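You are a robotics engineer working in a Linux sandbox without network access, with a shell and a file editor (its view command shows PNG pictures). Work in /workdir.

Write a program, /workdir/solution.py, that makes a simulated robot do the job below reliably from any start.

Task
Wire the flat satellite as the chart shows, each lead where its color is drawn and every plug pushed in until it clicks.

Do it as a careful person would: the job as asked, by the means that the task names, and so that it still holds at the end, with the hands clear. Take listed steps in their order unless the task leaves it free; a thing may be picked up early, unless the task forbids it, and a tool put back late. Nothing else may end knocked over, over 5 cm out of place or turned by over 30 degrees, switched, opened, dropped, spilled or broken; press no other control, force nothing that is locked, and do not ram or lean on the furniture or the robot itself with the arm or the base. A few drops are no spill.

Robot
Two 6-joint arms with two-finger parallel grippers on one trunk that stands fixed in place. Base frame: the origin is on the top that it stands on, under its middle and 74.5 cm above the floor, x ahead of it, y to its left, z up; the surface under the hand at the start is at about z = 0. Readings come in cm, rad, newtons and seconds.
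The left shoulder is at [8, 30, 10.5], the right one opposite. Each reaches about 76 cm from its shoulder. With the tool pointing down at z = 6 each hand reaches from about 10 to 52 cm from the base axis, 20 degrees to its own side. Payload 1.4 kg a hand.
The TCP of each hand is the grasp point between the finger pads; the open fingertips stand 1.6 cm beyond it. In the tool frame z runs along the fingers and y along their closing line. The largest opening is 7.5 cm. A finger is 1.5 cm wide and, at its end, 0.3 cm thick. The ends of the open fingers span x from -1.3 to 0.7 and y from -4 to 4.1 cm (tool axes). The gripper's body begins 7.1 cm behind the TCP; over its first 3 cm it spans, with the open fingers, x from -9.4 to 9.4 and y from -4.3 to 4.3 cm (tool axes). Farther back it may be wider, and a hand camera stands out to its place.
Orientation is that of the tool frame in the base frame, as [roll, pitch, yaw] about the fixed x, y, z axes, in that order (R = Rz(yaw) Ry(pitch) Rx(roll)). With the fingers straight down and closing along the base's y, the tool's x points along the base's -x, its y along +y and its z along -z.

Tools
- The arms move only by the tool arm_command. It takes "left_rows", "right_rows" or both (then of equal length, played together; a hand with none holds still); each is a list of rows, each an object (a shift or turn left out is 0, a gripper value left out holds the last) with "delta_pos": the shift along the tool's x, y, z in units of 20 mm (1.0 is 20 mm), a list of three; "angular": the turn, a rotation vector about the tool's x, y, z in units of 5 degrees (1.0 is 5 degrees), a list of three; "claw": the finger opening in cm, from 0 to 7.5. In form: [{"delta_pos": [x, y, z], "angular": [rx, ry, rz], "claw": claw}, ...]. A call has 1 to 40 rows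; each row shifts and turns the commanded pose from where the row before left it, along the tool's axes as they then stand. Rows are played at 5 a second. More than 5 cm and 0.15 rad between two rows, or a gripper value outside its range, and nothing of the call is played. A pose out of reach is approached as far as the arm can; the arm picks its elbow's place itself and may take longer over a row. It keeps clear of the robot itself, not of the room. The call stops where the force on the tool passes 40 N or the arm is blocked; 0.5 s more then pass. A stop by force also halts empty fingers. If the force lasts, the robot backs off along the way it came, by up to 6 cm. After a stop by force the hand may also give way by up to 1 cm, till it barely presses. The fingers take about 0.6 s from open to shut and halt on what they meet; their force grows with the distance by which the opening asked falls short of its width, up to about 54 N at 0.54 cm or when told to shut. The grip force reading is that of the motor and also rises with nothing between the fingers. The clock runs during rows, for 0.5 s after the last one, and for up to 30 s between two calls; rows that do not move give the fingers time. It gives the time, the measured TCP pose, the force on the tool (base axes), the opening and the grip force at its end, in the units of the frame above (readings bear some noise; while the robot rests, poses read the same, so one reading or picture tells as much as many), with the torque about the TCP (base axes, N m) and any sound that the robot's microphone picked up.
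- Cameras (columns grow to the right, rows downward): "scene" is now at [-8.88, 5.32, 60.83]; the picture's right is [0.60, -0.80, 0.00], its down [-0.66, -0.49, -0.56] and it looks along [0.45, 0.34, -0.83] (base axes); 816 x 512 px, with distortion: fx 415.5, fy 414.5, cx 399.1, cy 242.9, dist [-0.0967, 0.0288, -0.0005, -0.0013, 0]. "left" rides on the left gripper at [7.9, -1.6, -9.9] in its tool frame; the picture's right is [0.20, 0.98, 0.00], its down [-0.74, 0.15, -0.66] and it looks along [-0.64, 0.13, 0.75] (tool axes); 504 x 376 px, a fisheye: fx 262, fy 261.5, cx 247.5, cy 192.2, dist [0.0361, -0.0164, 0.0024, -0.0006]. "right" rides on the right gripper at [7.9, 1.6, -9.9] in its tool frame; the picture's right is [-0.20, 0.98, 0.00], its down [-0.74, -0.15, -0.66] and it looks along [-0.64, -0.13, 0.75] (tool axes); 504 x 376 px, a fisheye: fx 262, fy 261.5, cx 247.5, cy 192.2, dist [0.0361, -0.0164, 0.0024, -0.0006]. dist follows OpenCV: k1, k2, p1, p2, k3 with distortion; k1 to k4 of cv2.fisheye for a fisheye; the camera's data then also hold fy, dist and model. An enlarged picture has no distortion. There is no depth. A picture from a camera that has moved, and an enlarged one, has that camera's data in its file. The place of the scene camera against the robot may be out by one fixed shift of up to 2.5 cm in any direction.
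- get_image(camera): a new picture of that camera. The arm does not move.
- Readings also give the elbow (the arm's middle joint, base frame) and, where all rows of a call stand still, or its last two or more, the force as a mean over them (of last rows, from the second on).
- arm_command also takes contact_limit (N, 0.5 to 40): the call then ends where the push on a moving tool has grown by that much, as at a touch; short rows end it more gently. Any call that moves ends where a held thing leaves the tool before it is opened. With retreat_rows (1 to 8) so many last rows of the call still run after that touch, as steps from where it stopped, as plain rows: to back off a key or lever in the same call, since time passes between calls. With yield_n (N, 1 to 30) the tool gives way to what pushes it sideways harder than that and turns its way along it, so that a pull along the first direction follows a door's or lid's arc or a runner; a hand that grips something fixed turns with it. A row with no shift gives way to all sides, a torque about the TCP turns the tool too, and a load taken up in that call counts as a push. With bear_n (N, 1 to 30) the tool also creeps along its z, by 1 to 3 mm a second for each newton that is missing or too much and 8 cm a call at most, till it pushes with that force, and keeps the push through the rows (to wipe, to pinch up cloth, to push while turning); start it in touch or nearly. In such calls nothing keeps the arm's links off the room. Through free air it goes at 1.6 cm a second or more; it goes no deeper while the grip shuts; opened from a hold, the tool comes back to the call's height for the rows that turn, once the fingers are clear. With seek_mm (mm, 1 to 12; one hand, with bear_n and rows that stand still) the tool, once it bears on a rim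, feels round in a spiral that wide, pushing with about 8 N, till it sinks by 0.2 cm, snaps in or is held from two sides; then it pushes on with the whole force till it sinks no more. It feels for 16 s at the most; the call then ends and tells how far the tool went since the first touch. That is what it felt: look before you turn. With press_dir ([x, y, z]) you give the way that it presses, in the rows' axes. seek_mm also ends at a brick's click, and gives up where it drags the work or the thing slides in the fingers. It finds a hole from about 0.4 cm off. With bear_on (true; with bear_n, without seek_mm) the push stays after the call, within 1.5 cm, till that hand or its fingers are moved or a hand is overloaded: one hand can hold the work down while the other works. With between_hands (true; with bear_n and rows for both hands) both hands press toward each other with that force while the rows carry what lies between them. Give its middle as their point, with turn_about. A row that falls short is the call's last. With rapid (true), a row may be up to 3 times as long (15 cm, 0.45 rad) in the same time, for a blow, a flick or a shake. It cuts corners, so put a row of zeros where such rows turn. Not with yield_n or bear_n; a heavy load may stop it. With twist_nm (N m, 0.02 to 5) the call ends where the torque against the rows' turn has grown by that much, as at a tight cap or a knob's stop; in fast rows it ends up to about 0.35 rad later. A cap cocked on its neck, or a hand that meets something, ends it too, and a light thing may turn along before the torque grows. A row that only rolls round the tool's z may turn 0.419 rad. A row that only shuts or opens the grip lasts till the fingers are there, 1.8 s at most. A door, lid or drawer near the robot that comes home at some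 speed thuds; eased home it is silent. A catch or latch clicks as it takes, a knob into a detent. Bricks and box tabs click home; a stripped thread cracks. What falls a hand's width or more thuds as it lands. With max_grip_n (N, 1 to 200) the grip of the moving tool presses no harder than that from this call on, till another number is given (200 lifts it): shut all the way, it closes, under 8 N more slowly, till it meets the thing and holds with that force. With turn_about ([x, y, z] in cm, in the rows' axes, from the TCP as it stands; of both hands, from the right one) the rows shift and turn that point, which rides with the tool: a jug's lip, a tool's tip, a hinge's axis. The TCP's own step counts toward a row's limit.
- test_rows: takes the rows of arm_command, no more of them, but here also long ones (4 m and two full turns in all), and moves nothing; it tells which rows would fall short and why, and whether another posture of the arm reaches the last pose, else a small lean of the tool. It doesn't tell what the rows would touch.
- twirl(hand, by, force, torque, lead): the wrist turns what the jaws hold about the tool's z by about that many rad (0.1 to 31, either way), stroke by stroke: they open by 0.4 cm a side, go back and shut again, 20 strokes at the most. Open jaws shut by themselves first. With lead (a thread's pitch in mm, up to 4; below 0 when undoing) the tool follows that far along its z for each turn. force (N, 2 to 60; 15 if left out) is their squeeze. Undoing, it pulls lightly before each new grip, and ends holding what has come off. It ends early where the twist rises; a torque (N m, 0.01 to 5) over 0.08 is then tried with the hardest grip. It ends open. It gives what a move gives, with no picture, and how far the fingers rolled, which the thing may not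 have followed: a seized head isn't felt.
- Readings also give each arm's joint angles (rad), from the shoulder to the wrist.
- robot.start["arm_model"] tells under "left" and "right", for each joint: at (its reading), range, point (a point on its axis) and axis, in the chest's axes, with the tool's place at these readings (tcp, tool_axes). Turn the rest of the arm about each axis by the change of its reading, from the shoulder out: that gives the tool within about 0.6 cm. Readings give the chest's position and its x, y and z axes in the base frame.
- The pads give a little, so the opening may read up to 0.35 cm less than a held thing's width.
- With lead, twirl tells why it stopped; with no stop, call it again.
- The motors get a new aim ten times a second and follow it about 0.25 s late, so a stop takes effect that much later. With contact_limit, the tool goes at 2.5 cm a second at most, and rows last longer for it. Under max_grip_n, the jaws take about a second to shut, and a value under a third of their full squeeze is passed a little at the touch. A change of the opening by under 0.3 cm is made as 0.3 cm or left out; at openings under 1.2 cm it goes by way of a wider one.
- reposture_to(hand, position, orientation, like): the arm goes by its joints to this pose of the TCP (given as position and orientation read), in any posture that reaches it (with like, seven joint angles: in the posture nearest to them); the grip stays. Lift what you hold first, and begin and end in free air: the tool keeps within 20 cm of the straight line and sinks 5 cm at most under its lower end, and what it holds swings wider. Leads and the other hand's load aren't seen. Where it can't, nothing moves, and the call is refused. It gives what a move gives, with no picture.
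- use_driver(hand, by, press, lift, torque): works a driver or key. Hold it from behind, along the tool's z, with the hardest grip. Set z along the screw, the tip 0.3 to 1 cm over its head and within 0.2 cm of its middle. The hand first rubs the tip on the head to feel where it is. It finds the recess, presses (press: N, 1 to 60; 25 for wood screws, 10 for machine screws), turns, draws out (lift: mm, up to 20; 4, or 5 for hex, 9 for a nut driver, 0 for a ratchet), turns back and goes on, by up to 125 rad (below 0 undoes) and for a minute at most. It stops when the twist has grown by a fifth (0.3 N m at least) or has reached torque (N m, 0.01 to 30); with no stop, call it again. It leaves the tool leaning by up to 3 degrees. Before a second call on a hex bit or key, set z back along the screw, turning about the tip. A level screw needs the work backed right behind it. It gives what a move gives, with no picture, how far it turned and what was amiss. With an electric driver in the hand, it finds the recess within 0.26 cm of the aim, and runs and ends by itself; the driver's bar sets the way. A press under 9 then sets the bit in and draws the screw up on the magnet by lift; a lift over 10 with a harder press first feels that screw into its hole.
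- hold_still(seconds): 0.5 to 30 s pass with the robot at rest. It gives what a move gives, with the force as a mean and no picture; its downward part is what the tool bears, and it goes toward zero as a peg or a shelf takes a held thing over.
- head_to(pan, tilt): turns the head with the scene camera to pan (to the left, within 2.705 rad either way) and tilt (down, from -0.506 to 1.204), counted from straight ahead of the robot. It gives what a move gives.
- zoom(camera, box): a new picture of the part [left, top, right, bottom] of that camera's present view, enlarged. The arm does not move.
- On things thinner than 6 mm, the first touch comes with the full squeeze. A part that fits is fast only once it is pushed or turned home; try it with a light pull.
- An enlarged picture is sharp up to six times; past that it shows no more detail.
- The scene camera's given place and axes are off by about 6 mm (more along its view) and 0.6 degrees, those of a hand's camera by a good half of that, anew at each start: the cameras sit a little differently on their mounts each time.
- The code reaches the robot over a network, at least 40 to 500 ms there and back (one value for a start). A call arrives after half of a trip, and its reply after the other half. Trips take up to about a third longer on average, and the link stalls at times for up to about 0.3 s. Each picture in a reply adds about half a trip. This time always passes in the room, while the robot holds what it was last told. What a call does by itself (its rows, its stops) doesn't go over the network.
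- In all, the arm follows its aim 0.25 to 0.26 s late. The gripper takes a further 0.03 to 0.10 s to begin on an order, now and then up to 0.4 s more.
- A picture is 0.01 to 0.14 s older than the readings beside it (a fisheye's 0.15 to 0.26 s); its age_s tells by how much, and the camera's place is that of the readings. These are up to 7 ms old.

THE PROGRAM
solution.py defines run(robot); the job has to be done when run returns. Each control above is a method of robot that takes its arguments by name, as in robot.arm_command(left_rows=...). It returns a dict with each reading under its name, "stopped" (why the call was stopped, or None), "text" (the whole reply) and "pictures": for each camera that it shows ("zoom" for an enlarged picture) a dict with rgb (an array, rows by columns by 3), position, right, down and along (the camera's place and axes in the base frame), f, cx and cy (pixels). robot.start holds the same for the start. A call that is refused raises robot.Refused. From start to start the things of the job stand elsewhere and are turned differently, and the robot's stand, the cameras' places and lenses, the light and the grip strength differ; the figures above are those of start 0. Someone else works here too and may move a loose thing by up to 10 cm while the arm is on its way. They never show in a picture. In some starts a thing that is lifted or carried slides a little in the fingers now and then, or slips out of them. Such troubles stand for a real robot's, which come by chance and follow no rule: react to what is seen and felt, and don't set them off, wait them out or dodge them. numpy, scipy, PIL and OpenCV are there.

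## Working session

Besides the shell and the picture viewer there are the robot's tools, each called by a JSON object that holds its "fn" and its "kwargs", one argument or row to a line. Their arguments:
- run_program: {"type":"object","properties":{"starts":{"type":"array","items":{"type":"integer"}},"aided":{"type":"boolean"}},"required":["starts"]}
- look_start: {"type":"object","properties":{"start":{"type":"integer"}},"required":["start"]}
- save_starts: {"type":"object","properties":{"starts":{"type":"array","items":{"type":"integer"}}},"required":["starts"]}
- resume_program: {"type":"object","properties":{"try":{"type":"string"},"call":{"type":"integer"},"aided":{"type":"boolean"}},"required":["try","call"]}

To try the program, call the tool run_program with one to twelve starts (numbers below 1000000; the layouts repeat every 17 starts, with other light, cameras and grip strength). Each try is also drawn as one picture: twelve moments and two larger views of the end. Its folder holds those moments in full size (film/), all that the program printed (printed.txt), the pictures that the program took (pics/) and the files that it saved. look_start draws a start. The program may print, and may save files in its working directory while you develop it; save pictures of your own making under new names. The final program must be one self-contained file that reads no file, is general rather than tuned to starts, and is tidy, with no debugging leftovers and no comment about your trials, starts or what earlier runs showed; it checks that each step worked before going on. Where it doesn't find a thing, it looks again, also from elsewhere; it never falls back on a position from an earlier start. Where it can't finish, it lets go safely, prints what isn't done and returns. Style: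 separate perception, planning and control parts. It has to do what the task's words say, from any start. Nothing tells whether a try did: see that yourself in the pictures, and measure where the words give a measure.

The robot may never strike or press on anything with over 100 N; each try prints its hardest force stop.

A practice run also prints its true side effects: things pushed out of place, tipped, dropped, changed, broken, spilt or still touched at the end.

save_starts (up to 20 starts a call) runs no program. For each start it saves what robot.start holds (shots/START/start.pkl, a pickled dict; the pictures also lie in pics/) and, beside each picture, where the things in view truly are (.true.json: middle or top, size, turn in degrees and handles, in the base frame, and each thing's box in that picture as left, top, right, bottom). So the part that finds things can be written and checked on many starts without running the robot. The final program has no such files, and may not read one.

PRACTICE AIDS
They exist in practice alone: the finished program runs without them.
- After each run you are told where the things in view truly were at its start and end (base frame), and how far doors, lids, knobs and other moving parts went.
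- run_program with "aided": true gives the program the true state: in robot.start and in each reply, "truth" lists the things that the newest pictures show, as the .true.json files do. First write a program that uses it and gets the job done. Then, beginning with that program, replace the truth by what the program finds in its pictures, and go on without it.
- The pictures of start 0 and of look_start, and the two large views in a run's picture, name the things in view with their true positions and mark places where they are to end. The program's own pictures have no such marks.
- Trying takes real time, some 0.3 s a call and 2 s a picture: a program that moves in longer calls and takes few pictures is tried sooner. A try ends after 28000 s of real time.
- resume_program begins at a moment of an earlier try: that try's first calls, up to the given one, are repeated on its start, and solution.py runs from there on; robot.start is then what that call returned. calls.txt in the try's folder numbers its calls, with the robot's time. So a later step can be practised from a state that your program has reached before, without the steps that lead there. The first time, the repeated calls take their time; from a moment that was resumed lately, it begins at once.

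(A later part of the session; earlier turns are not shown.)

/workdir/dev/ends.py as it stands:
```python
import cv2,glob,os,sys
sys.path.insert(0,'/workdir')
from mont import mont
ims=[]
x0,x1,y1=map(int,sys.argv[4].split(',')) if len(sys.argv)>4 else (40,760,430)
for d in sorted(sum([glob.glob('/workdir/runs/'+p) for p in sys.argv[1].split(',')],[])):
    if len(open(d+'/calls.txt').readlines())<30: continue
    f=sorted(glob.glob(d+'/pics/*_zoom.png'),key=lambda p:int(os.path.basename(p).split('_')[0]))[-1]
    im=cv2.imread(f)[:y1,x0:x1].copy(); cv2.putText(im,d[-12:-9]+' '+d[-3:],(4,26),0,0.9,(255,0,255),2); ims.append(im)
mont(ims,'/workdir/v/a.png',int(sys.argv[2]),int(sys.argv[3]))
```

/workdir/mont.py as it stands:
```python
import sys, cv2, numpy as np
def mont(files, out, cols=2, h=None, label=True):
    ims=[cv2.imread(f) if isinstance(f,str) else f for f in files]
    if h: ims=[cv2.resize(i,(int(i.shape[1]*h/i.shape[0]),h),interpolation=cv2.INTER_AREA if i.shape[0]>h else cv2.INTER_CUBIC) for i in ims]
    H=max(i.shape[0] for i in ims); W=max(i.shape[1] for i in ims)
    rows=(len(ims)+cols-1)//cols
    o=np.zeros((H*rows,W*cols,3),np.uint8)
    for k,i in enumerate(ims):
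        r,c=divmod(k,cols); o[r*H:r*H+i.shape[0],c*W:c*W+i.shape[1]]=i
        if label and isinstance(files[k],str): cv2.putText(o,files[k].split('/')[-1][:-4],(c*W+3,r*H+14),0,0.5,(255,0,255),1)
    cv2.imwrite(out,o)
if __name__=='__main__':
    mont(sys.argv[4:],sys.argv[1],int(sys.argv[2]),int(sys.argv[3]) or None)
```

{"fn": "run_program", "kwargs": {
  "starts": [50007,50008,50009,50010,50011,50012,50013,50014,50015,50016,50017,50018]
}}

```text
start 50007: the program ran to its end; ended at 997 s after 503 calls; force stops 2, the hardest at 40 N; side effects: none; picture: runs/036_start50007/film.png
truly, at the start (base frame, cm): red lead middle [24.6, 39.5, 0.3]; orange lead middle [26.0, 54.5, 0.3]; orange plug middle [15.9, 55.3, 0.8], turned -83.0 degrees; orange plug middle [16.5, 51.1, 0.8], turned -83.0 degrees; yellow lead middle [40.9, 67.2, 0.3]; yellow plug middle [31.6, 71.1, 0.8], turned -100.0 degrees; yellow plug middle [30.8, 67.0, 0.8], turned -100.0 degrees; blue lead middle [48.2, -21.1, 0.3]; blue plug middle [40.5, -14.6, 0.8], turned -118.0 degrees; blue plug middle [38.5, -18.3, 0.8], turned -118.0 degrees; green lead middle [31.7, -7.2, 0.3]; green plug middle [24.0, -0.7, 0.8], turned -118.0 degrees; green plug middle [22.0, -4.4, 0.8], turned -118.0 degrees; wiring chart middle [61.5, 19.7, 13.3], turned -94.0 degrees
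truly, at the end (base frame, cm): red lead middle [40.9, 38.6, 8.5]; red plug middle [45.0, 35.0, 4.9], turned -100.0 degrees; red plug middle [33.4, 33.5, 4.9], turned -41.0 degrees; orange lead middle [42.7, 23.2, 8.5]; orange plug middle [45.0, 30.0, 4.9], turned -157.0 degrees; orange plug middle [33.4, 24.5, 4.9], turned -92.0 degrees; yellow lead middle [48.3, 17.4, 5.3]; yellow plug middle [45.0, 15.3, 4.9], turned -162.0 degrees; yellow plug middle [45.0, 25.0, 4.9], turned -83.0 degrees; blue lead middle [41.2, 11.5, 6.7]; blue plug middle [45.0, 9.7, 4.9], turned -78.0 degrees; blue plug middle [33.4, 19.5, 4.9], turned -52.0 degrees; green lead middle [38.2, 10.2, 11.3]; green plug middle [33.4, 6.0, 4.9], turned -126.0 degrees; green plug middle [33.4, 14.5, 4.9], turned -61.0 degrees
The yellow plug clicked into POWER B.
The yellow plug clicked into RADIO POWER.
The blue plug clicked into RADIO LINK.
The blue plug clicked into COMPUTER LINK.
The green plug clicked into SENSOR OUT.
The green plug clicked into COMPUTER SUN.
The orange plug clicked into COMPUTER POWER.
The orange plug clicked into POWER A.
The red plug clicked into POWER BAT.
With the red lead: the left arm stopped in row 1 (left hand): the force on the tool passed its limit at 40 N (the readings are from after the stop); the commanded pose is now the measured one.
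The red plug clicked into BATTERY OUT.
All leads are plugged in.

start 50008: the program ran to its end; ended at 1079 s after 581 calls; force stops 0; side effects: none; picture: runs/036_start50008/film.png
truly, at the start (base frame, cm): red lead middle [25.5, 38.9, 0.7]; red plug middle [17.5, 40.2, 0.8], turned -116.0 degrees; red plug middle [15.6, 36.4, 0.8], turned -116.0 degrees; orange lead middle [44.9, 52.1, 0.3]; orange plug middle [37.1, 58.6, 0.8], turned -118.0 degrees; orange plug middle [35.2, 54.9, 0.8], turned -118.0 degrees; yellow lead middle [33.7, 61.7, 0.3]; yellow plug middle [24.9, 64.5, 0.8], turned -112.0 degrees; yellow plug middle [23.4, 60.6, 0.8], turned -112.0 degrees; blue lead middle [19.9, -16.4, 0.3]; blue plug middle [12.0, -10.1, 0.8], turned -117.0 degrees; blue plug middle [10.1, -13.8, 0.8], turned -117.0 degrees; green lead middle [28.5, -3.0, 0.3]; green plug middle [18.3, -4.6, 0.8], turned -63.0 degrees; green plug middle [20.2, -8.4, 0.8], turned -63.0 degrees; heater collar middle [30.5, 103.0, 1.4], turned -90.0 degrees
truly, at the end (base frame, cm): red lead middle [33.6, 39.0, 6.6]; red plug middle [28.4, 33.5, 4.9], turned -58.0 degrees; red plug middle [40.0, 35.0, 4.9], turned -76.0 degrees; orange lead middle [39.1, 25.9, 8.1]; orange plug middle [40.0, 30.0, 4.9], turned -131.0 degrees; orange plug middle [28.4, 24.5, 4.9], turned -83.0 degrees; yellow lead middle [44.7, 19.5, 7.0]; yellow plug middle [40.0, 25.0, 4.9], turned -105.0 degrees; yellow plug middle [40.0, 15.3, 4.9], turned -45.0 degrees; blue lead middle [34.7, 10.9, 6.4]; blue plug middle [40.0, 9.7, 4.9], turned -111.0 degrees; blue plug middle [28.4, 19.5, 4.9], turned -45.0 degrees; green lead middle [33.1, 11.3, 6.8]; green plug middle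 [28.4, 14.5, 4.9], turned -94.0 degrees; green plug middle [28.4, 6.0, 4.9], turned -131.0 degrees
The yellow plug clicked into POWER B.
The yellow plug clicked into RADIO POWER.
The blue plug clicked into RADIO LINK.
With the blue lead: the plug does not turn upright in this grip.
With the blue lead: the plug does not turn upright in this grip.
The blue plug clicked into COMPUTER LINK.
The green plug clicked into SENSOR OUT.
The green plug clicked into COMPUTER SUN.
The orange plug clicked into COMPUTER POWER.
With the orange lead: the left arm stopped in row 5 (left hand): the held thing left the tool; the commanded pose is now the measured one.
The orange plug clicked into POWER A.
The red plug clicked into POWER BAT.
With the red lead: the plug does not turn upright in this grip.
The red plug clicked into BATTERY OUT.
All leads are plugged in.

start 50009: the program ran to its end; ended at 971 s after 583 calls; force stops 0; side effects: none; picture: runs/036_start50009/film.png
truly, at the start (base frame, cm): red lead middle [40.4, 44.7, 0.3]; red plug middle [30.9, 48.0, 0.8], turned -97.0 degrees; red plug middle [30.3, 43.9, 0.8], turned -97.0 degrees; orange lead middle [22.7, 55.6, 0.3]; orange plug middle [13.0, 58.5, 0.8], turned -95.0 degrees; orange plug middle [12.7, 54.3, 0.8], turned -95.0 degrees; yellow lead middle [33.6, 68.2, 0.3]; yellow plug middle [23.5, 67.5, 0.8], turned -74.0 degrees; yellow plug middle [24.7, 63.4, 0.8], turned -74.0 degrees; blue lead middle [20.7, -10.6, 0.3]; blue plug middle [12.5, -4.7, 0.8], turned -113.0 degrees; blue plug middle [10.8, -8.6, 0.8], turned -114.0 degrees; green lead middle [29.2, -8.1, 0.4]; green plug middle [19.8, -4.3, 0.8], turned -100.0 degrees; green plug middle [19.1, -8.5, 0.8], turned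 -99.0 degrees; wiring chart middle [51.7, 10.9, 13.3], turned -94.0 degrees
truly, at the end (base frame, cm): red lead middle [30.2, 32.4, 13.3]; red plug middle [23.4, 33.5, 4.9], turned -161.0 degrees; red plug middle [35.0, 35.0, 4.9], turned -81.0 degrees; orange lead middle [34.0, 25.8, 8.6]; orange plug middle [35.0, 30.0, 4.9], turned -111.0 degrees; orange plug middle [23.4, 24.5, 4.9], turned -74.0 degrees; yellow lead middle [38.1, 17.1, 5.3]; yellow plug middle [35.0, 15.3, 4.9], turned -114.0 degrees; yellow plug middle [35.0, 25.0, 4.9], turned -83.0 degrees; blue lead middle [31.7, 11.9, 6.5]; blue plug middle [35.0, 9.7, 4.9], turned -80.0 degrees; blue plug middle [23.4, 19.5, 4.9], turned -18.0 degrees; green lead middle [28.6, 10.0, 10.2]; green plug middle [23.4, 6.0, 4.9], turned -136.0 degrees; green plug middle [23.4, 14.6, 4.9], turned -46.0 degrees
The yellow plug clicked into POWER B.
With the yellow lead: the yellow plug is not where it was seen.
The yellow plug clicked into RADIO POWER.
The blue plug clicked into RADIO LINK.
With the blue lead: the left arm stopped in row 5 (left hand): the held thing left the tool; the commanded pose is now the measured one.
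The blue plug clicked into COMPUTER LINK.
The green plug clicked into SENSOR OUT.
The green plug clicked into COMPUTER SUN.
The orange plug clicked into COMPUTER POWER.
The orange plug clicked into POWER A.
The red plug clicked into POWER BAT.
The red plug clicked into BATTERY OUT.
All leads are plugged in.

start 50010: the program ran to its end; ended at 1091 s after 648 calls; force stops 0; side effects: none; picture: runs/036_start50010/film.png
truly, at the start (base frame, cm): red lead middle [24.3, 50.3, 0.4]; red plug middle [14.6, 47.7, 0.7], turned -65.0 degrees; orange lead middle [26.9, 51.6, 0.5]; orange plug middle [18.0, 56.3, 0.7], turned -106.0 degrees; orange plug middle [16.6, 52.0, 0.7], turned -102.0 degrees; yellow lead middle [43.8, 63.8, 0.3]; yellow plug middle [34.3, 67.1, 0.8], turned -97.0 degrees; yellow plug middle [33.8, 63.0, 0.8], turned -97.0 degrees; blue lead middle [45.1, -11.1, 0.3]; blue plug middle [36.1, -5.9, 0.8], turned -96.0 degrees; blue plug middle [35.7, -10.1, 0.8], turned -96.0 degrees; green lead middle [25.7, -4.8, 0.3]; green plug middle [15.6, -4.0, 0.8], turned -83.0 degrees; green plug middle [16.1, -8.2, 0.8], turned -83.0 degrees; wiring chart middle [56.9, 11.1, 13.3], turned -87.0 degrees
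truly, at the end (base frame, cm): red lead middle [35.7, 36.7, 6.3]; red plug middle [28.4, 33.5, 4.9], turned 62.0 degrees; red plug middle [40.0, 34.9, 5.0], turned -149.0 degrees; orange lead middle [39.4, 25.9, 8.0]; orange plug middle [40.0, 30.0, 4.9], turned -107.0 degrees; orange plug middle [28.5, 24.5, 4.9], turned -99.0 degrees; yellow lead middle [43.5, 17.8, 5.2]; yellow plug middle [40.0, 15.3, 4.9], turned -136.0 degrees; yellow plug middle [40.0, 25.0, 4.9], turned -82.0 degrees; blue lead middle [34.9, 10.6, 7.2]; blue plug middle [40.0, 9.7, 4.9], turned -84.0 degrees; blue plug middle [28.4, 19.5, 4.9], turned -51.0 degrees; green lead middle [33.3, 10.0, 10.9]; green plug middle [28.4, 6.0, 4.9], turned -108.0 degrees; green plug middle [28.4, 14.5, 4.9], turned -65.0 degrees
The yellow plug clicked into POWER B.
With the yellow lead: the plug does not turn upright in this grip.
With the yellow lead: the left arm stopped in row 5 (left hand): the held thing left the tool; the commanded pose is now the measured one.
The yellow plug clicked into RADIO POWER.
The blue plug clicked into RADIO LINK.
The blue plug clicked into COMPUTER LINK.
The green plug clicked into SENSOR OUT.
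The green plug clicked into COMPUTER SUN.
The orange plug clicked into COMPUTER POWER.
The orange plug clicked into POWER A.
The red plug clicked into POWER BAT.
With the red lead: the fingers missed the plug.
The red plug clicked into BATTERY OUT.
All leads are plugged in.

start 50011: the program ran to its end; ended at 1040 s after 627 calls; force stops 0; side effects: none; picture: runs/036_start50011/film.png
truly, at the start (base frame, cm): red lead middle [36.2, 45.8, 0.3]; red plug middle [26.3, 47.2, 0.8], turned -86.0 degrees; red plug middle [26.6, 43.0, 0.8], turned -86.0 degrees; orange lead middle [20.0, 44.7, 0.4]; orange plug middle [13.6, 43.7, 0.8], turned -113.0 degrees; orange plug middle [12.0, 39.8, 0.8], turned -113.0 degrees; yellow lead middle [18.4, 51.9, 0.3]; yellow plug middle [8.3, 52.5, 0.8], turned -81.0 degrees; yellow plug middle [9.0, 48.4, 0.8], turned -81.0 degrees; blue lead middle [33.4, -24.0, 0.3]; blue plug middle [24.8, -18.8, 0.8], turned -110.0 degrees; blue plug middle [23.4, -22.7, 0.8], turned -110.0 degrees; green lead middle [18.6, -1.4, 0.5]; green plug middle [11.1, 5.6, 0.8], turned -118.0 degrees; green plug middle [9.1, 1.9, 0.8], turned -118.0 degrees; heater collar middle [25.5, 103.0, 1.4], turned -90.0 degrees
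truly, at the end (base frame, cm): red lead middle [31.1, 36.5, 12.4]; red plug middle [35.0, 35.0, 4.9], turned -74.0 degrees; red plug middle [23.4, 33.5, 4.9], turned 94.0 degrees; orange lead middle [29.9, 29.1, 6.6]; orange plug middle [23.4, 24.5, 4.9], turned -69.0 degrees; orange plug middle [35.0, 30.0, 4.9], turned -89.0 degrees; yellow lead middle [36.3, 15.8, 7.4]; yellow plug middle [35.0, 15.3, 4.9], turned -160.0 degrees; yellow plug middle [35.0, 25.0, 4.9], turned -84.0 degrees; blue lead middle [31.5, 12.5, 7.0]; blue plug middle [35.0, 9.7, 4.9], turned -156.0 degrees; blue plug middle [23.4, 19.5, 4.9], turned -18.0 degrees; green lead middle [27.2, 10.4, 12.5]; green plug middle [23.4, 6.0, 4.9], turned -114.0 degrees; green plug middle [23.4, 14.5, 4.9], turned -67.0 degrees
The yellow plug clicked into POWER B.
The yellow plug clicked into RADIO POWER.
With the blue lead: the plug does not turn upright in this grip.
The blue plug clicked into RADIO LINK.
The blue plug clicked into COMPUTER LINK.
The green plug clicked into SENSOR OUT.
The green plug clicked into COMPUTER SUN.
With the orange lead: the left arm fell short.
The orange plug clicked into COMPUTER POWER.
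The orange plug clicked into POWER A.
With the red lead: the left arm fell short.
The red plug clicked into POWER BAT.
With the red lead: the red plug is not where it was seen.
With the red lead: the plug does not turn upright in this grip.
The red plug clicked into BATTERY OUT.
All leads are plugged in.

start 50012: the program ran to its end; ended at 1170 s after 595 calls; force stops 0; side effects: none; picture: runs/036_start50012/film.png
truly, at the start (base frame, cm): red lead middle [30.2, 36.9, 2.8]; red plug middle [21.2, 39.9, 0.7], turned -93.0 degrees; red plug middle [20.9, 35.6, 0.8], turned -93.0 degrees; orange lead middle [42.9, 47.5, 0.3]; orange plug middle [36.6, 55.5, 0.8], turned -129.0 degrees; orange plug middle [33.9, 52.2, 0.8], turned -129.0 degrees; yellow lead middle [41.5, 62.8, 0.3]; yellow plug middle [32.0, 66.3, 0.8], turned -98.0 degrees; yellow plug middle [31.4, 62.2, 0.8], turned -98.0 degrees; blue lead middle [25.1, -14.0, 0.3]; blue plug middle [16.4, -9.0, 0.8], turned -108.0 degrees; blue plug middle [15.1, -12.9, 0.8], turned -108.0 degrees; green lead middle [30.8, -3.8, 0.3]; green plug middle [22.0, 1.1, 0.8], turned -107.0 degrees; green plug middle [20.7, -2.9, 0.8], turned -107.0 degrees
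truly, at the end (base frame, cm): red lead middle [42.5, 36.5, 5.4]; red plug middle [33.4, 33.5, 4.9], turned -142.0 degrees; red plug middle [45.0, 35.0, 4.9], turned -102.0 degrees; orange lead middle [42.4, 22.7, 8.7]; orange plug middle [44.9, 30.0, 4.9], turned -156.0 degrees; orange plug middle [33.4, 24.5, 4.9], turned -106.0 degrees; yellow lead middle [48.3, 17.3, 5.4]; yellow plug middle [45.0, 15.3, 4.9], turned -137.0 degrees; yellow plug middle [45.0, 25.0, 4.9], turned -105.0 degrees; blue lead middle [40.2, 10.8, 6.9]; blue plug middle [45.0, 9.7, 4.9], turned -84.0 degrees; blue plug middle [33.3, 19.5, 4.9], turned -72.0 degrees; green lead middle [38.1, 10.4, 11.4]; green plug middle [33.4, 6.0, 4.9], turned -104.0 degrees; green plug middle [33.3, 14.5, 4.9], turned -40.0 degrees
The yellow plug clicked into POWER B.
The yellow plug clicked into RADIO POWER.
The blue plug clicked into RADIO LINK.
With the blue lead: the plug does not turn upright in this grip.
The blue plug clicked into COMPUTER LINK.
The green plug clicked into SENSOR OUT.
The green plug clicked into COMPUTER SUN.
The orange plug clicked into COMPUTER POWER.
The orange plug clicked into POWER A.
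The red plug clicked into POWER BAT.
With the red lead: the red plug is not where it was seen.
With the red lead: no red plug was found where it can be taken.
The red plug clicked into POWER BAT.
The red plug clicked into BATTERY OUT.
All leads are plugged in.

start 50013: the program ran to its end; ended at 944 s after 507 calls; force stops 0; side effects: none; picture: runs/036_start50013/film.png
truly, at the start (base frame, cm): red lead middle [28.3, 49.5, 0.3]; red plug middle [18.9, 45.8, 0.8], turned -56.0 degrees; red plug middle [21.2, 42.3, 0.8], turned -56.0 degrees; orange lead middle [28.7, 59.0, 0.3]; orange plug middle [19.4, 55.0, 0.8], turned -54.0 degrees; orange plug middle [21.9, 51.6, 0.8], turned -54.0 degrees; yellow lead middle [38.6, 72.1, 0.3]; yellow plug middle [28.5, 71.3, 0.8], turned -73.0 degrees; yellow plug middle [29.7, 67.3, 0.8], turned -73.0 degrees; blue lead middle [20.9, -6.9, 0.3]; blue plug middle [10.9, -8.7, 0.8], turned -68.0 degrees; blue plug middle [12.5, -12.6, 0.8], turned -68.0 degrees; green lead middle [21.9, -1.6, 0.5]; green plug middle [14.8, 5.7, 0.8], turned -120.0 degrees; green plug middle [12.7, 2.1, 0.8], turned -120.0 degrees; wiring chart middle [57.5, 22.4, 13.3], turned -89.0 degrees
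truly, at the end (base frame, cm): red lead middle [36.4, 39.1, 9.5]; red plug middle [28.4, 33.5, 4.9], turned -132.0 degrees; red plug middle [40.0, 35.0, 4.9], turned -80.0 degrees; orange lead middle [37.8, 22.7, 8.4]; orange plug middle [40.1, 30.0, 4.9], turned -124.0 degrees; orange plug middle [28.4, 24.5, 4.9], turned -83.0 degrees; yellow lead middle [41.7, 15.7, 7.3]; yellow plug middle [40.0, 15.3, 4.9], turned -114.0 degrees; yellow plug middle [40.0, 25.0, 4.9], turned -105.0 degrees; blue lead middle [36.1, 12.0, 6.7]; blue plug middle [40.0, 9.7, 4.9], turned -101.0 degrees; blue plug middle [28.4, 19.5, 4.9], turned 39.0 degrees; green lead middle [33.6, 10.1, 9.3]; green plug middle [28.4, 14.5, 4.9], turned 176.0 degrees; green plug middle [28.4, 6.0, 4.9], turned -109.0 degrees
The yellow plug clicked into POWER B.
The yellow plug clicked into RADIO POWER.
The blue plug clicked into RADIO LINK.
With the blue lead: the plug does not turn upright in this grip.
The blue plug clicked into COMPUTER LINK.
The green plug clicked into SENSOR OUT.
With the green lead: the plug does not turn upright in this grip.
The green plug clicked into COMPUTER SUN.
The orange plug clicked into COMPUTER POWER.
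The orange plug clicked into POWER A.
The red plug clicked into POWER BAT.
The red plug clicked into BATTERY OUT.
All leads are plugged in.

start 50014: the program ran to its end; ended at 1106 s after 673 calls; force stops 0; side effects: none; picture: runs/036_start50014/film.png
truly, at the start (base frame, cm): red lead middle [23.2, 46.8, 0.5]; red plug middle [13.0, 46.2, 0.7], turned -74.0 degrees; orange lead middle [25.8, 48.6, 0.4]; orange plug middle [17.7, 55.0, 0.8], turned -115.0 degrees; orange plug middle [16.3, 51.0, 0.8], turned -119.0 degrees; yellow lead middle [16.1, 63.6, 0.3]; yellow plug middle [6.8, 59.7, 0.8], turned -55.0 degrees; yellow plug middle [9.2, 56.2, 0.8], turned -55.0 degrees; blue lead middle [34.5, -13.8, 0.3]; blue plug middle [24.5, -12.9, 0.8], turned -83.0 degrees; blue plug middle [24.9, -17.0, 0.8], turned -83.0 degrees; green lead middle [24.6, -6.9, 0.3]; green plug middle [14.4, -6.7, 0.8], turned -79.0 degrees; green plug middle [15.2, -10.8, 0.8], turned -79.0 degrees; wiring chart middle [50.8, 19.3, 13.3], turned -91.0 degrees
truly, at the end (base frame, cm): red lead middle [30.6, 37.6, 5.7]; red plug middle [35.0, 35.0, 4.9], turned 93.0 degrees; red plug middle [23.4, 33.5, 4.9], turned -108.0 degrees; orange lead middle [32.2, 26.4, 7.4]; orange plug middle [23.4, 24.5, 4.9], turned -73.0 degrees; orange plug middle [35.0, 30.0, 4.9], turned 20.0 degrees; yellow lead middle [40.3, 20.8, 8.7]; yellow plug middle [35.0, 15.3, 4.9], turned -160.0 degrees; yellow plug middle [35.0, 25.0, 4.9], turned -89.0 degrees; blue lead middle [28.8, 10.9, 7.7]; blue plug middle [35.0, 9.7, 4.9], turned -116.0 degrees; blue plug middle [23.3, 19.5, 4.9], turned 5.0 degrees; green lead middle [28.5, 9.9, 6.9]; green plug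 middle [23.4, 14.5, 4.9], turned -133.0 degrees; green plug middle [23.4, 6.0, 4.9], turned -136.0 degrees
The yellow plug clicked into POWER B.
With the yellow lead: the plug does not turn upright in this grip.
With the yellow lead: the left arm stopped in row 6 (left hand): the held thing left the tool; the commanded pose is now the measured one.
The yellow plug clicked into RADIO POWER.
The blue plug clicked into RADIO LINK.
With the blue lead: the left arm fell short.
The blue plug clicked into COMPUTER LINK.
The green plug clicked into SENSOR OUT.
The green plug clicked into COMPUTER SUN.
The orange plug clicked into COMPUTER POWER.
The orange plug clicked into POWER A.
With the red lead: the fingers missed the plug.
The red plug clicked into POWER BAT.
The red plug clicked into BATTERY OUT.
All leads are plugged in.

start 50015: the program ran to its end; ended at 1054 s after 596 calls; force stops 0; side effects: none; picture: runs/036_start50015/film.png
truly, at the start (base frame, cm): red lead middle [23.8, 35.5, 0.6]; red plug middle [14.6, 34.1, 0.8], turned -69.0 degrees; red plug middle [16.1, 30.2, 0.8], turned -69.0 degrees; orange lead middle [44.0, 49.2, 0.3]; orange plug middle [35.5, 54.6, 0.8], turned -110.0 degrees; orange plug middle [34.1, 50.6, 0.8], turned -110.0 degrees; yellow lead middle [36.7, 65.8, 0.3]; yellow plug middle [27.3, 69.4, 0.8], turned -99.0 degrees; yellow plug middle [26.7, 65.2, 0.8], turned -99.0 degrees; blue lead middle [47.1, -11.6, 0.3]; blue plug middle [37.5, -14.6, 0.8], turned -61.0 degrees; blue plug middle [39.6, -18.3, 0.8], turned -61.0 degrees; green lead middle [30.2, -10.0, 0.3]; green plug middle [23.3, -2.6, 0.8], turned -125.0 degrees; green plug middle [20.9, -6.1, 0.8], turned -125.0 degrees
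truly, at the end (base frame, cm): red lead middle [41.7, 31.3, 11.1]; red plug middle [45.0, 35.0, 4.9], turned -77.0 degrees; red plug middle [33.3, 33.5, 4.9], turned -25.0 degrees; orange lead middle [44.3, 26.0, 8.8]; orange plug middle [45.0, 30.0, 4.9], turned -130.0 degrees; orange plug middle [33.5, 24.5, 4.9], turned -106.0 degrees; yellow lead middle [48.6, 17.9, 5.2]; yellow plug middle [45.0, 15.3, 4.9], turned -137.0 degrees; yellow plug middle [45.0, 25.0, 4.9], turned -106.0 degrees; blue lead middle [38.3, 11.1, 7.2]; blue plug middle [33.4, 19.5, 4.9], turned 85.0 degrees; blue plug middle [45.0, 9.7, 4.9], turned -96.0 degrees; green lead middle [38.3, 10.2, 11.2]; green plug middle [33.4, 6.0, 4.9], turned -103.0 degrees; green plug middle [33.4, 14.5, 4.9], turned -45.0 degrees
The yellow plug clicked into POWER B.
With the yellow lead: the left arm stopped in row 5 (left hand): the held thing left the tool; the commanded pose is now the measured one.
The yellow plug clicked into RADIO POWER.
With the blue lead: the plug does not turn upright in this grip.
The blue plug clicked into RADIO LINK.
With the blue lead: the plug does not turn upright in this grip.
The blue plug clicked into COMPUTER LINK.
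The green plug clicked into SENSOR OUT.
The green plug clicked into COMPUTER SUN.
The orange plug clicked into COMPUTER POWER.
The orange plug clicked into POWER A.
With the red lead: the plug does not turn upright in this grip.
The red plug clicked into POWER BAT.
With the red lead: the red plug is not where it was seen.
The red plug clicked into BATTERY OUT.
All leads are plugged in.

start 50016: the program ran to its end; ended at 1064 s after 515 calls; force stops 1, the hardest at 40 N; side effects: none; picture: runs/036_start50016/film.png
truly, at the start (base frame, cm): red lead middle [26.0, 38.9, 0.5]; red plug middle [16.9, 35.3, 0.8], turned -64.0 degrees; red plug middle [18.8, 31.5, 0.8], turned -64.0 degrees; orange lead middle [28.3, 42.7, 0.6]; orange plug middle [20.8, 49.3, 0.8], turned -123.0 degrees; orange plug middle [18.5, 45.8, 0.8], turned -123.0 degrees; yellow lead middle [48.4, 75.8, 0.3]; yellow plug middle [39.4, 71.2, 0.8], turned -51.0 degrees; yellow plug middle [42.0, 68.0, 0.8], turned -51.0 degrees; blue lead middle [24.9, -16.5, 0.3]; blue plug middle [16.6, -10.8, 0.8], turned -113.0 degrees; blue plug middle [15.0, -14.6, 0.8], turned -113.0 degrees; green lead middle [29.4, -0.1, 0.5]; green plug middle [21.1, 6.2, 0.8], turned -109.0 degrees; green plug middle [19.8, 2.2, 0.8], turned -109.0 degrees; heater collar middle [35.5, 103.0, 1.4], turned -90.0 degrees
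truly, at the end (base frame, cm): red lead middle [40.2, 36.8, 5.2]; red plug middle [33.4, 33.5, 4.9], turned 133.0 degrees; red plug middle [45.0, 35.0, 4.9], turned -102.0 degrees; orange lead middle [42.9, 23.2, 9.7]; orange plug middle [45.0, 30.0, 4.9], turned -134.0 degrees; orange plug middle [33.4, 24.5, 4.9], turned -101.0 degrees; yellow lead middle [47.7, 17.4, 6.6]; yellow plug middle [45.0, 25.0, 4.9], turned -83.0 degrees; yellow plug middle [45.0, 15.3, 4.9], turned 42.0 degrees; blue lead middle [41.0, 16.9, 7.4]; blue plug middle [44.9, 9.7, 4.9], turned -85.0 degrees; blue plug middle [33.4, 19.5, 4.9], turned 15.0 degrees; green lead middle [38.4, 9.5, 7.3]; green plug middle [33.5, 14.5, 4.9], turned -153.0 degrees; green plug middle [33.4, 6.0, 4.9], turned -105.0 degrees
The yellow plug clicked into POWER B.
The yellow plug clicked into RADIO POWER.
The blue plug clicked into RADIO LINK.
The blue plug clicked into COMPUTER LINK.
The green plug clicked into SENSOR OUT.
The green plug clicked into COMPUTER SUN.
The orange plug clicked into COMPUTER POWER.
The orange plug clicked into POWER A.
The red plug clicked into POWER BAT.
The red plug clicked into BATTERY OUT.
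All leads are plugged in.

start 50017: the program ran to its end; ended at 844 s after 512 calls; force stops 0; side effects: none; picture: runs/036_start50017/film.png
truly, at the start (base frame, cm): red lead middle [34.3, 41.9, 0.3]; red plug middle [25.8, 46.3, 0.8], turned -115.0 degrees; red plug middle [24.0, 42.5, 0.8], turned -115.0 degrees; orange lead middle [45.6, 52.4, 0.3]; orange plug middle [35.7, 54.8, 0.8], turned -92.0 degrees; orange plug middle [35.6, 50.6, 0.8], turned -92.0 degrees; yellow lead middle [37.0, 68.8, 0.3]; yellow plug middle [27.2, 66.1, 0.8], turned -63.0 degrees; yellow plug middle [29.1, 62.4, 0.8], turned -63.0 degrees; blue lead middle [28.9, -8.0, 0.3]; blue plug middle [19.6, -11.9, 0.8], turned -56.0 degrees; blue plug middle [22.0, -15.3, 0.8], turned -56.0 degrees; green lead middle [45.4, -6.8, 0.3]; green plug middle [36.4, -6.1, 0.8], turned -90.0 degrees; green plug middle [36.4, -10.3, 0.8], turned -89.0 degrees; heater collar middle [35.5, 103.0, 1.4], turned -90.0 degrees
truly, at the end (base frame, cm): red lead middle [40.4, 38.8, 8.6]; red plug middle [45.0, 35.0, 4.9], turned -78.0 degrees; red plug middle [33.4, 33.5, 4.9], turned -74.0 degrees; orange lead middle [40.6, 23.8, 8.5]; orange plug middle [33.4, 24.5, 4.9], turned -88.0 degrees; orange plug middle [45.1, 30.0, 4.9], turned -65.0 degrees; yellow lead middle [48.1, 17.1, 5.6]; yellow plug middle [45.0, 15.3, 4.9], turned -159.0 degrees; yellow plug middle [45.0, 25.0, 4.9], turned -83.0 degrees; blue lead middle [41.3, 16.2, 11.5]; blue plug middle [33.4, 19.5, 4.9], turned -165.0 degrees; blue plug middle [45.0, 9.7, 4.9], turned -107.0 degrees; green lead middle [37.5, 11.4, 10.4]; green plug middle [33.4, 6.0, 4.9], turned -127.0 degrees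; green plug middle [33.3, 14.5, 4.9], turned -61.0 degrees
The yellow plug clicked into POWER B.
The yellow plug clicked into RADIO POWER.
The blue plug clicked into RADIO LINK.
The blue plug clicked into COMPUTER LINK.
The green plug clicked into SENSOR OUT.
The green plug clicked into COMPUTER SUN.
The orange plug clicked into COMPUTER POWER.
The orange plug clicked into POWER A.
The red plug clicked into POWER BAT.
The red plug clicked into BATTERY OUT.
All leads are plugged in.

start 50018: the program ran to its end; ended at 952 s after 523 calls; force stops 0; side effects: none; picture: runs/036_start50018/film.png
truly, at the start (base frame, cm): red lead middle [31.8, 51.3, 0.3]; red plug middle [21.9, 49.1, 0.8], turned -64.0 degrees; red plug middle [23.9, 44.7, 0.8], turned -62.0 degrees; orange lead middle [21.4, 48.0, 0.3]; orange plug middle [11.3, 47.2, 0.8], turned -73.0 degrees; orange plug middle [12.5, 43.1, 0.8], turned -73.0 degrees; yellow lead middle [17.3, 65.6, 0.3]; yellow plug middle [7.6, 68.6, 0.8], turned -95.0 degrees; yellow plug middle [7.2, 64.5, 0.8], turned -95.0 degrees; blue lead middle [13.9, -9.7, 0.3]; blue plug middle [3.8, -9.7, 0.8], turned -78.0 degrees; blue plug middle [4.7, -13.8, 0.8], turned -78.0 degrees; green lead middle [24.9, -7.5, 0.4]; green plug middle [15.2, -4.5, 0.8], turned -95.0 degrees; green plug middle [14.8, -8.7, 0.8], turned -95.0 degrees; wiring chart middle [46.3, 23.6, 13.3], turned -85.0 degrees
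truly, at the end (base frame, cm): red lead middle [24.2, 37.6, 13.2]; red plug middle [18.4, 33.5, 4.9], turned -14.0 degrees; red plug middle [30.0, 35.0, 4.9], turned -69.0 degrees; orange lead middle [25.5, 22.3, 7.5]; orange plug middle [18.3, 24.4, 4.9], turned 118.0 degrees; orange plug middle [30.0, 30.0, 4.9], turned -74.0 degrees; yellow lead middle [32.3, 16.0, 7.1]; yellow plug middle [30.0, 15.3, 4.9], turned -163.0 degrees; yellow plug middle [30.0, 25.0, 4.9], turned -77.0 degrees; blue lead middle [27.1, 16.5, 12.1]; blue plug middle [30.0, 9.7, 4.9], turned -117.0 degrees; blue plug middle [18.4, 19.5, 4.9], turned -31.0 degrees; green lead middle [23.0, 9.9, 11.2]; green plug middle [18.4, 6.0, 4.9], turned -147.0 degrees; green plug middle [18.3, 14.5, 4.9], turned -77.0 degrees
The yellow plug clicked into POWER B.
The yellow plug clicked into RADIO POWER.
With the blue lead: the left arm fell short.
The blue plug clicked into RADIO LINK.
With the blue lead: the fingers missed the plug.
The blue plug clicked into COMPUTER LINK.
The green plug clicked into SENSOR OUT.
The green plug clicked into COMPUTER SUN.
The orange plug clicked into POWER A.
The orange plug clicked into COMPUTER POWER.
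The red plug clicked into POWER BAT.
The red plug clicked into BATTERY OUT.
All leads are plugged in.
```

```bash
cd /workdir && cmp solution.py final_034.py && echo same && python3 -m py_compile solution.py && wc -l solution.py && python3 dev/ends.py '036_*' 3 400; ls v/a.png; grep -n -i -E "open\(|pickle|imwrite|truth|debug|start [0-9]" solution.py | head
```

```text
same
1846 solution.py
v/a.png
1269:    def open(self, opening):
1517:        arm.open(PICK_OPENING)
1674:        arm.open(PICK_OPENING)
1772:                    arm.open(PICK_OPENING)
```

View /workdir/v/a.png

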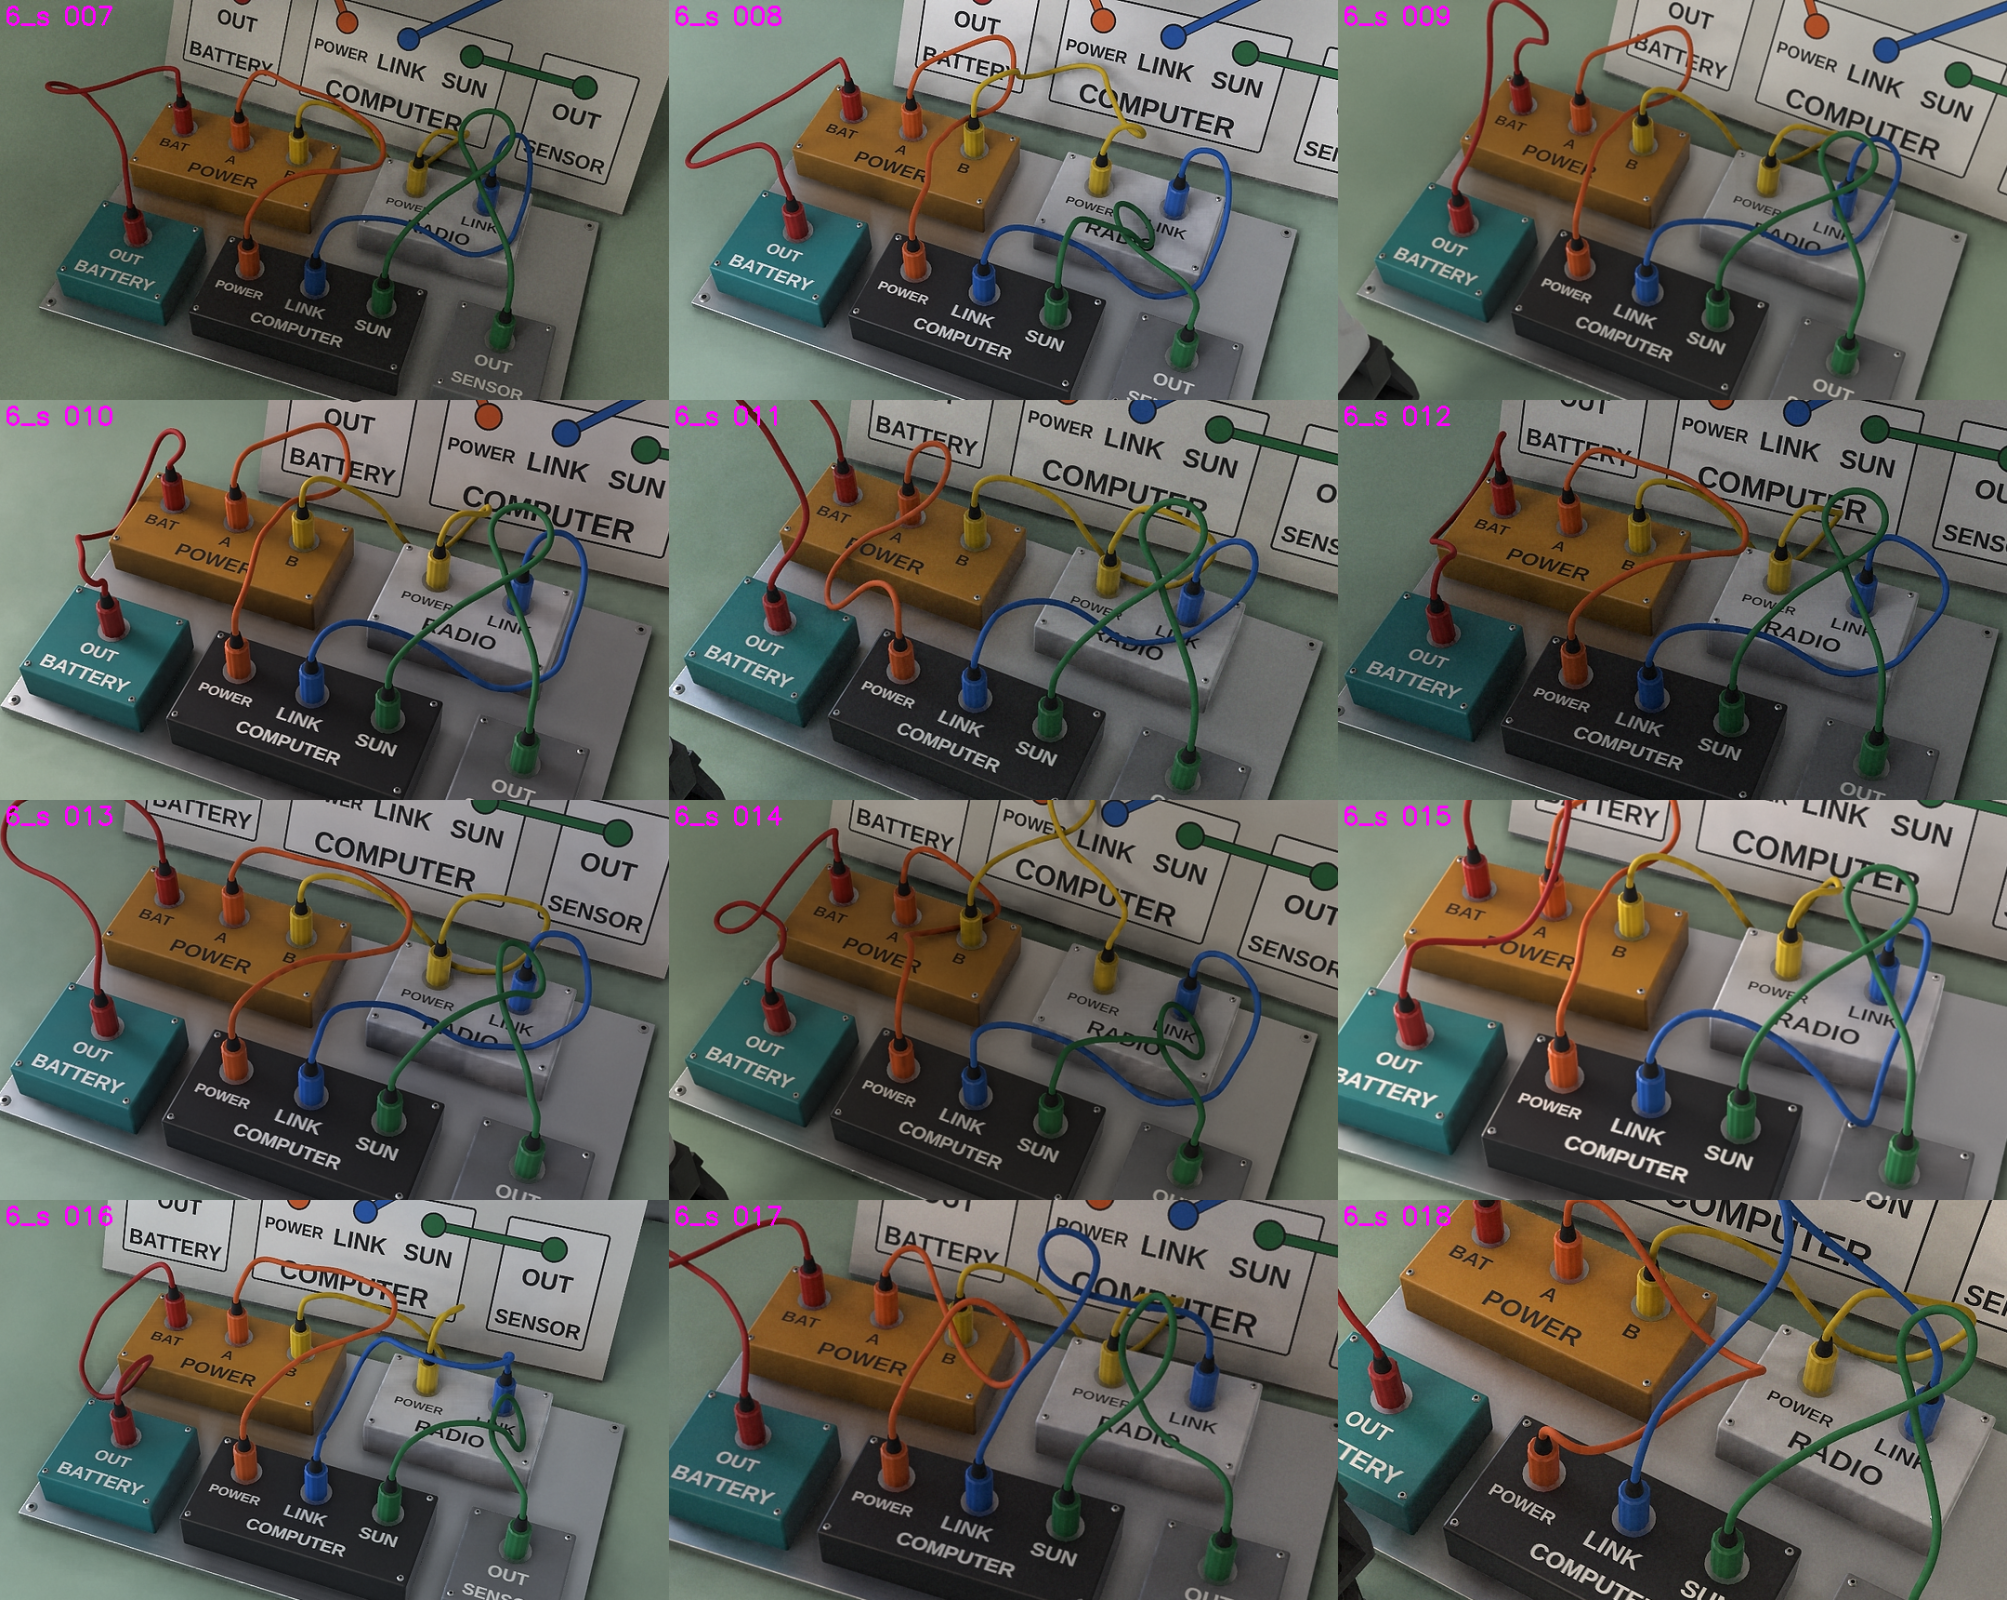

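```bash
cd /workdir && ls; ls -d */036_* 2>/dev/null; cat dev/ends.py
```

```text
__pycache__
build.py
dev
ed.py
exp_probe.py
exp_stiff.py
final_027.py
final_033.py
final_034.py
mont.py
pics
pm.py
runs
shots
solution.py
src
src_016
src_017
src_021
src_022
src_025
src_026
src_027
src_033
src_034
start0
v
runs/036_start50007
runs/036_start50008
runs/036_start50009
runs/036_start50010
runs/036_start50011
runs/036_start50012
runs/036_start50013
runs/036_start50014
runs/036_start50015
runs/036_start50016
runs/036_start50017
runs/036_start50018
import cv2,glob,os,sys
sys.path.insert(0,'/workdir')
from mont import mont
ims=[]
x0,x1,y1=map(int,sys.argv[4].split(',')) if len(sys.argv)>4 else (40,760,430)
for d in sorted(sum([glob.glob('/workdir/runs/'+p) for p in sys.argv[1].split(',')],[])):
    if len(open(d+'/calls.txt').readlines())<30: continue
    f=sorted(glob.glob(d+'/pics/*_zoom.png'),key=lambda p:int(os.path.basename(p).split('_')[0]))[-1]
    im=cv2.imread(f)[:y1,x0:x1].copy(); cv2.putText(im,d[-12:-9]+' '+d[-3:],(4,26),0,0.9,(255,0,255),2); ims.append(im)
mont(ims,'/workdir/v/a.png',int(sys.argv[2]),int(sys.argv[3]))
```

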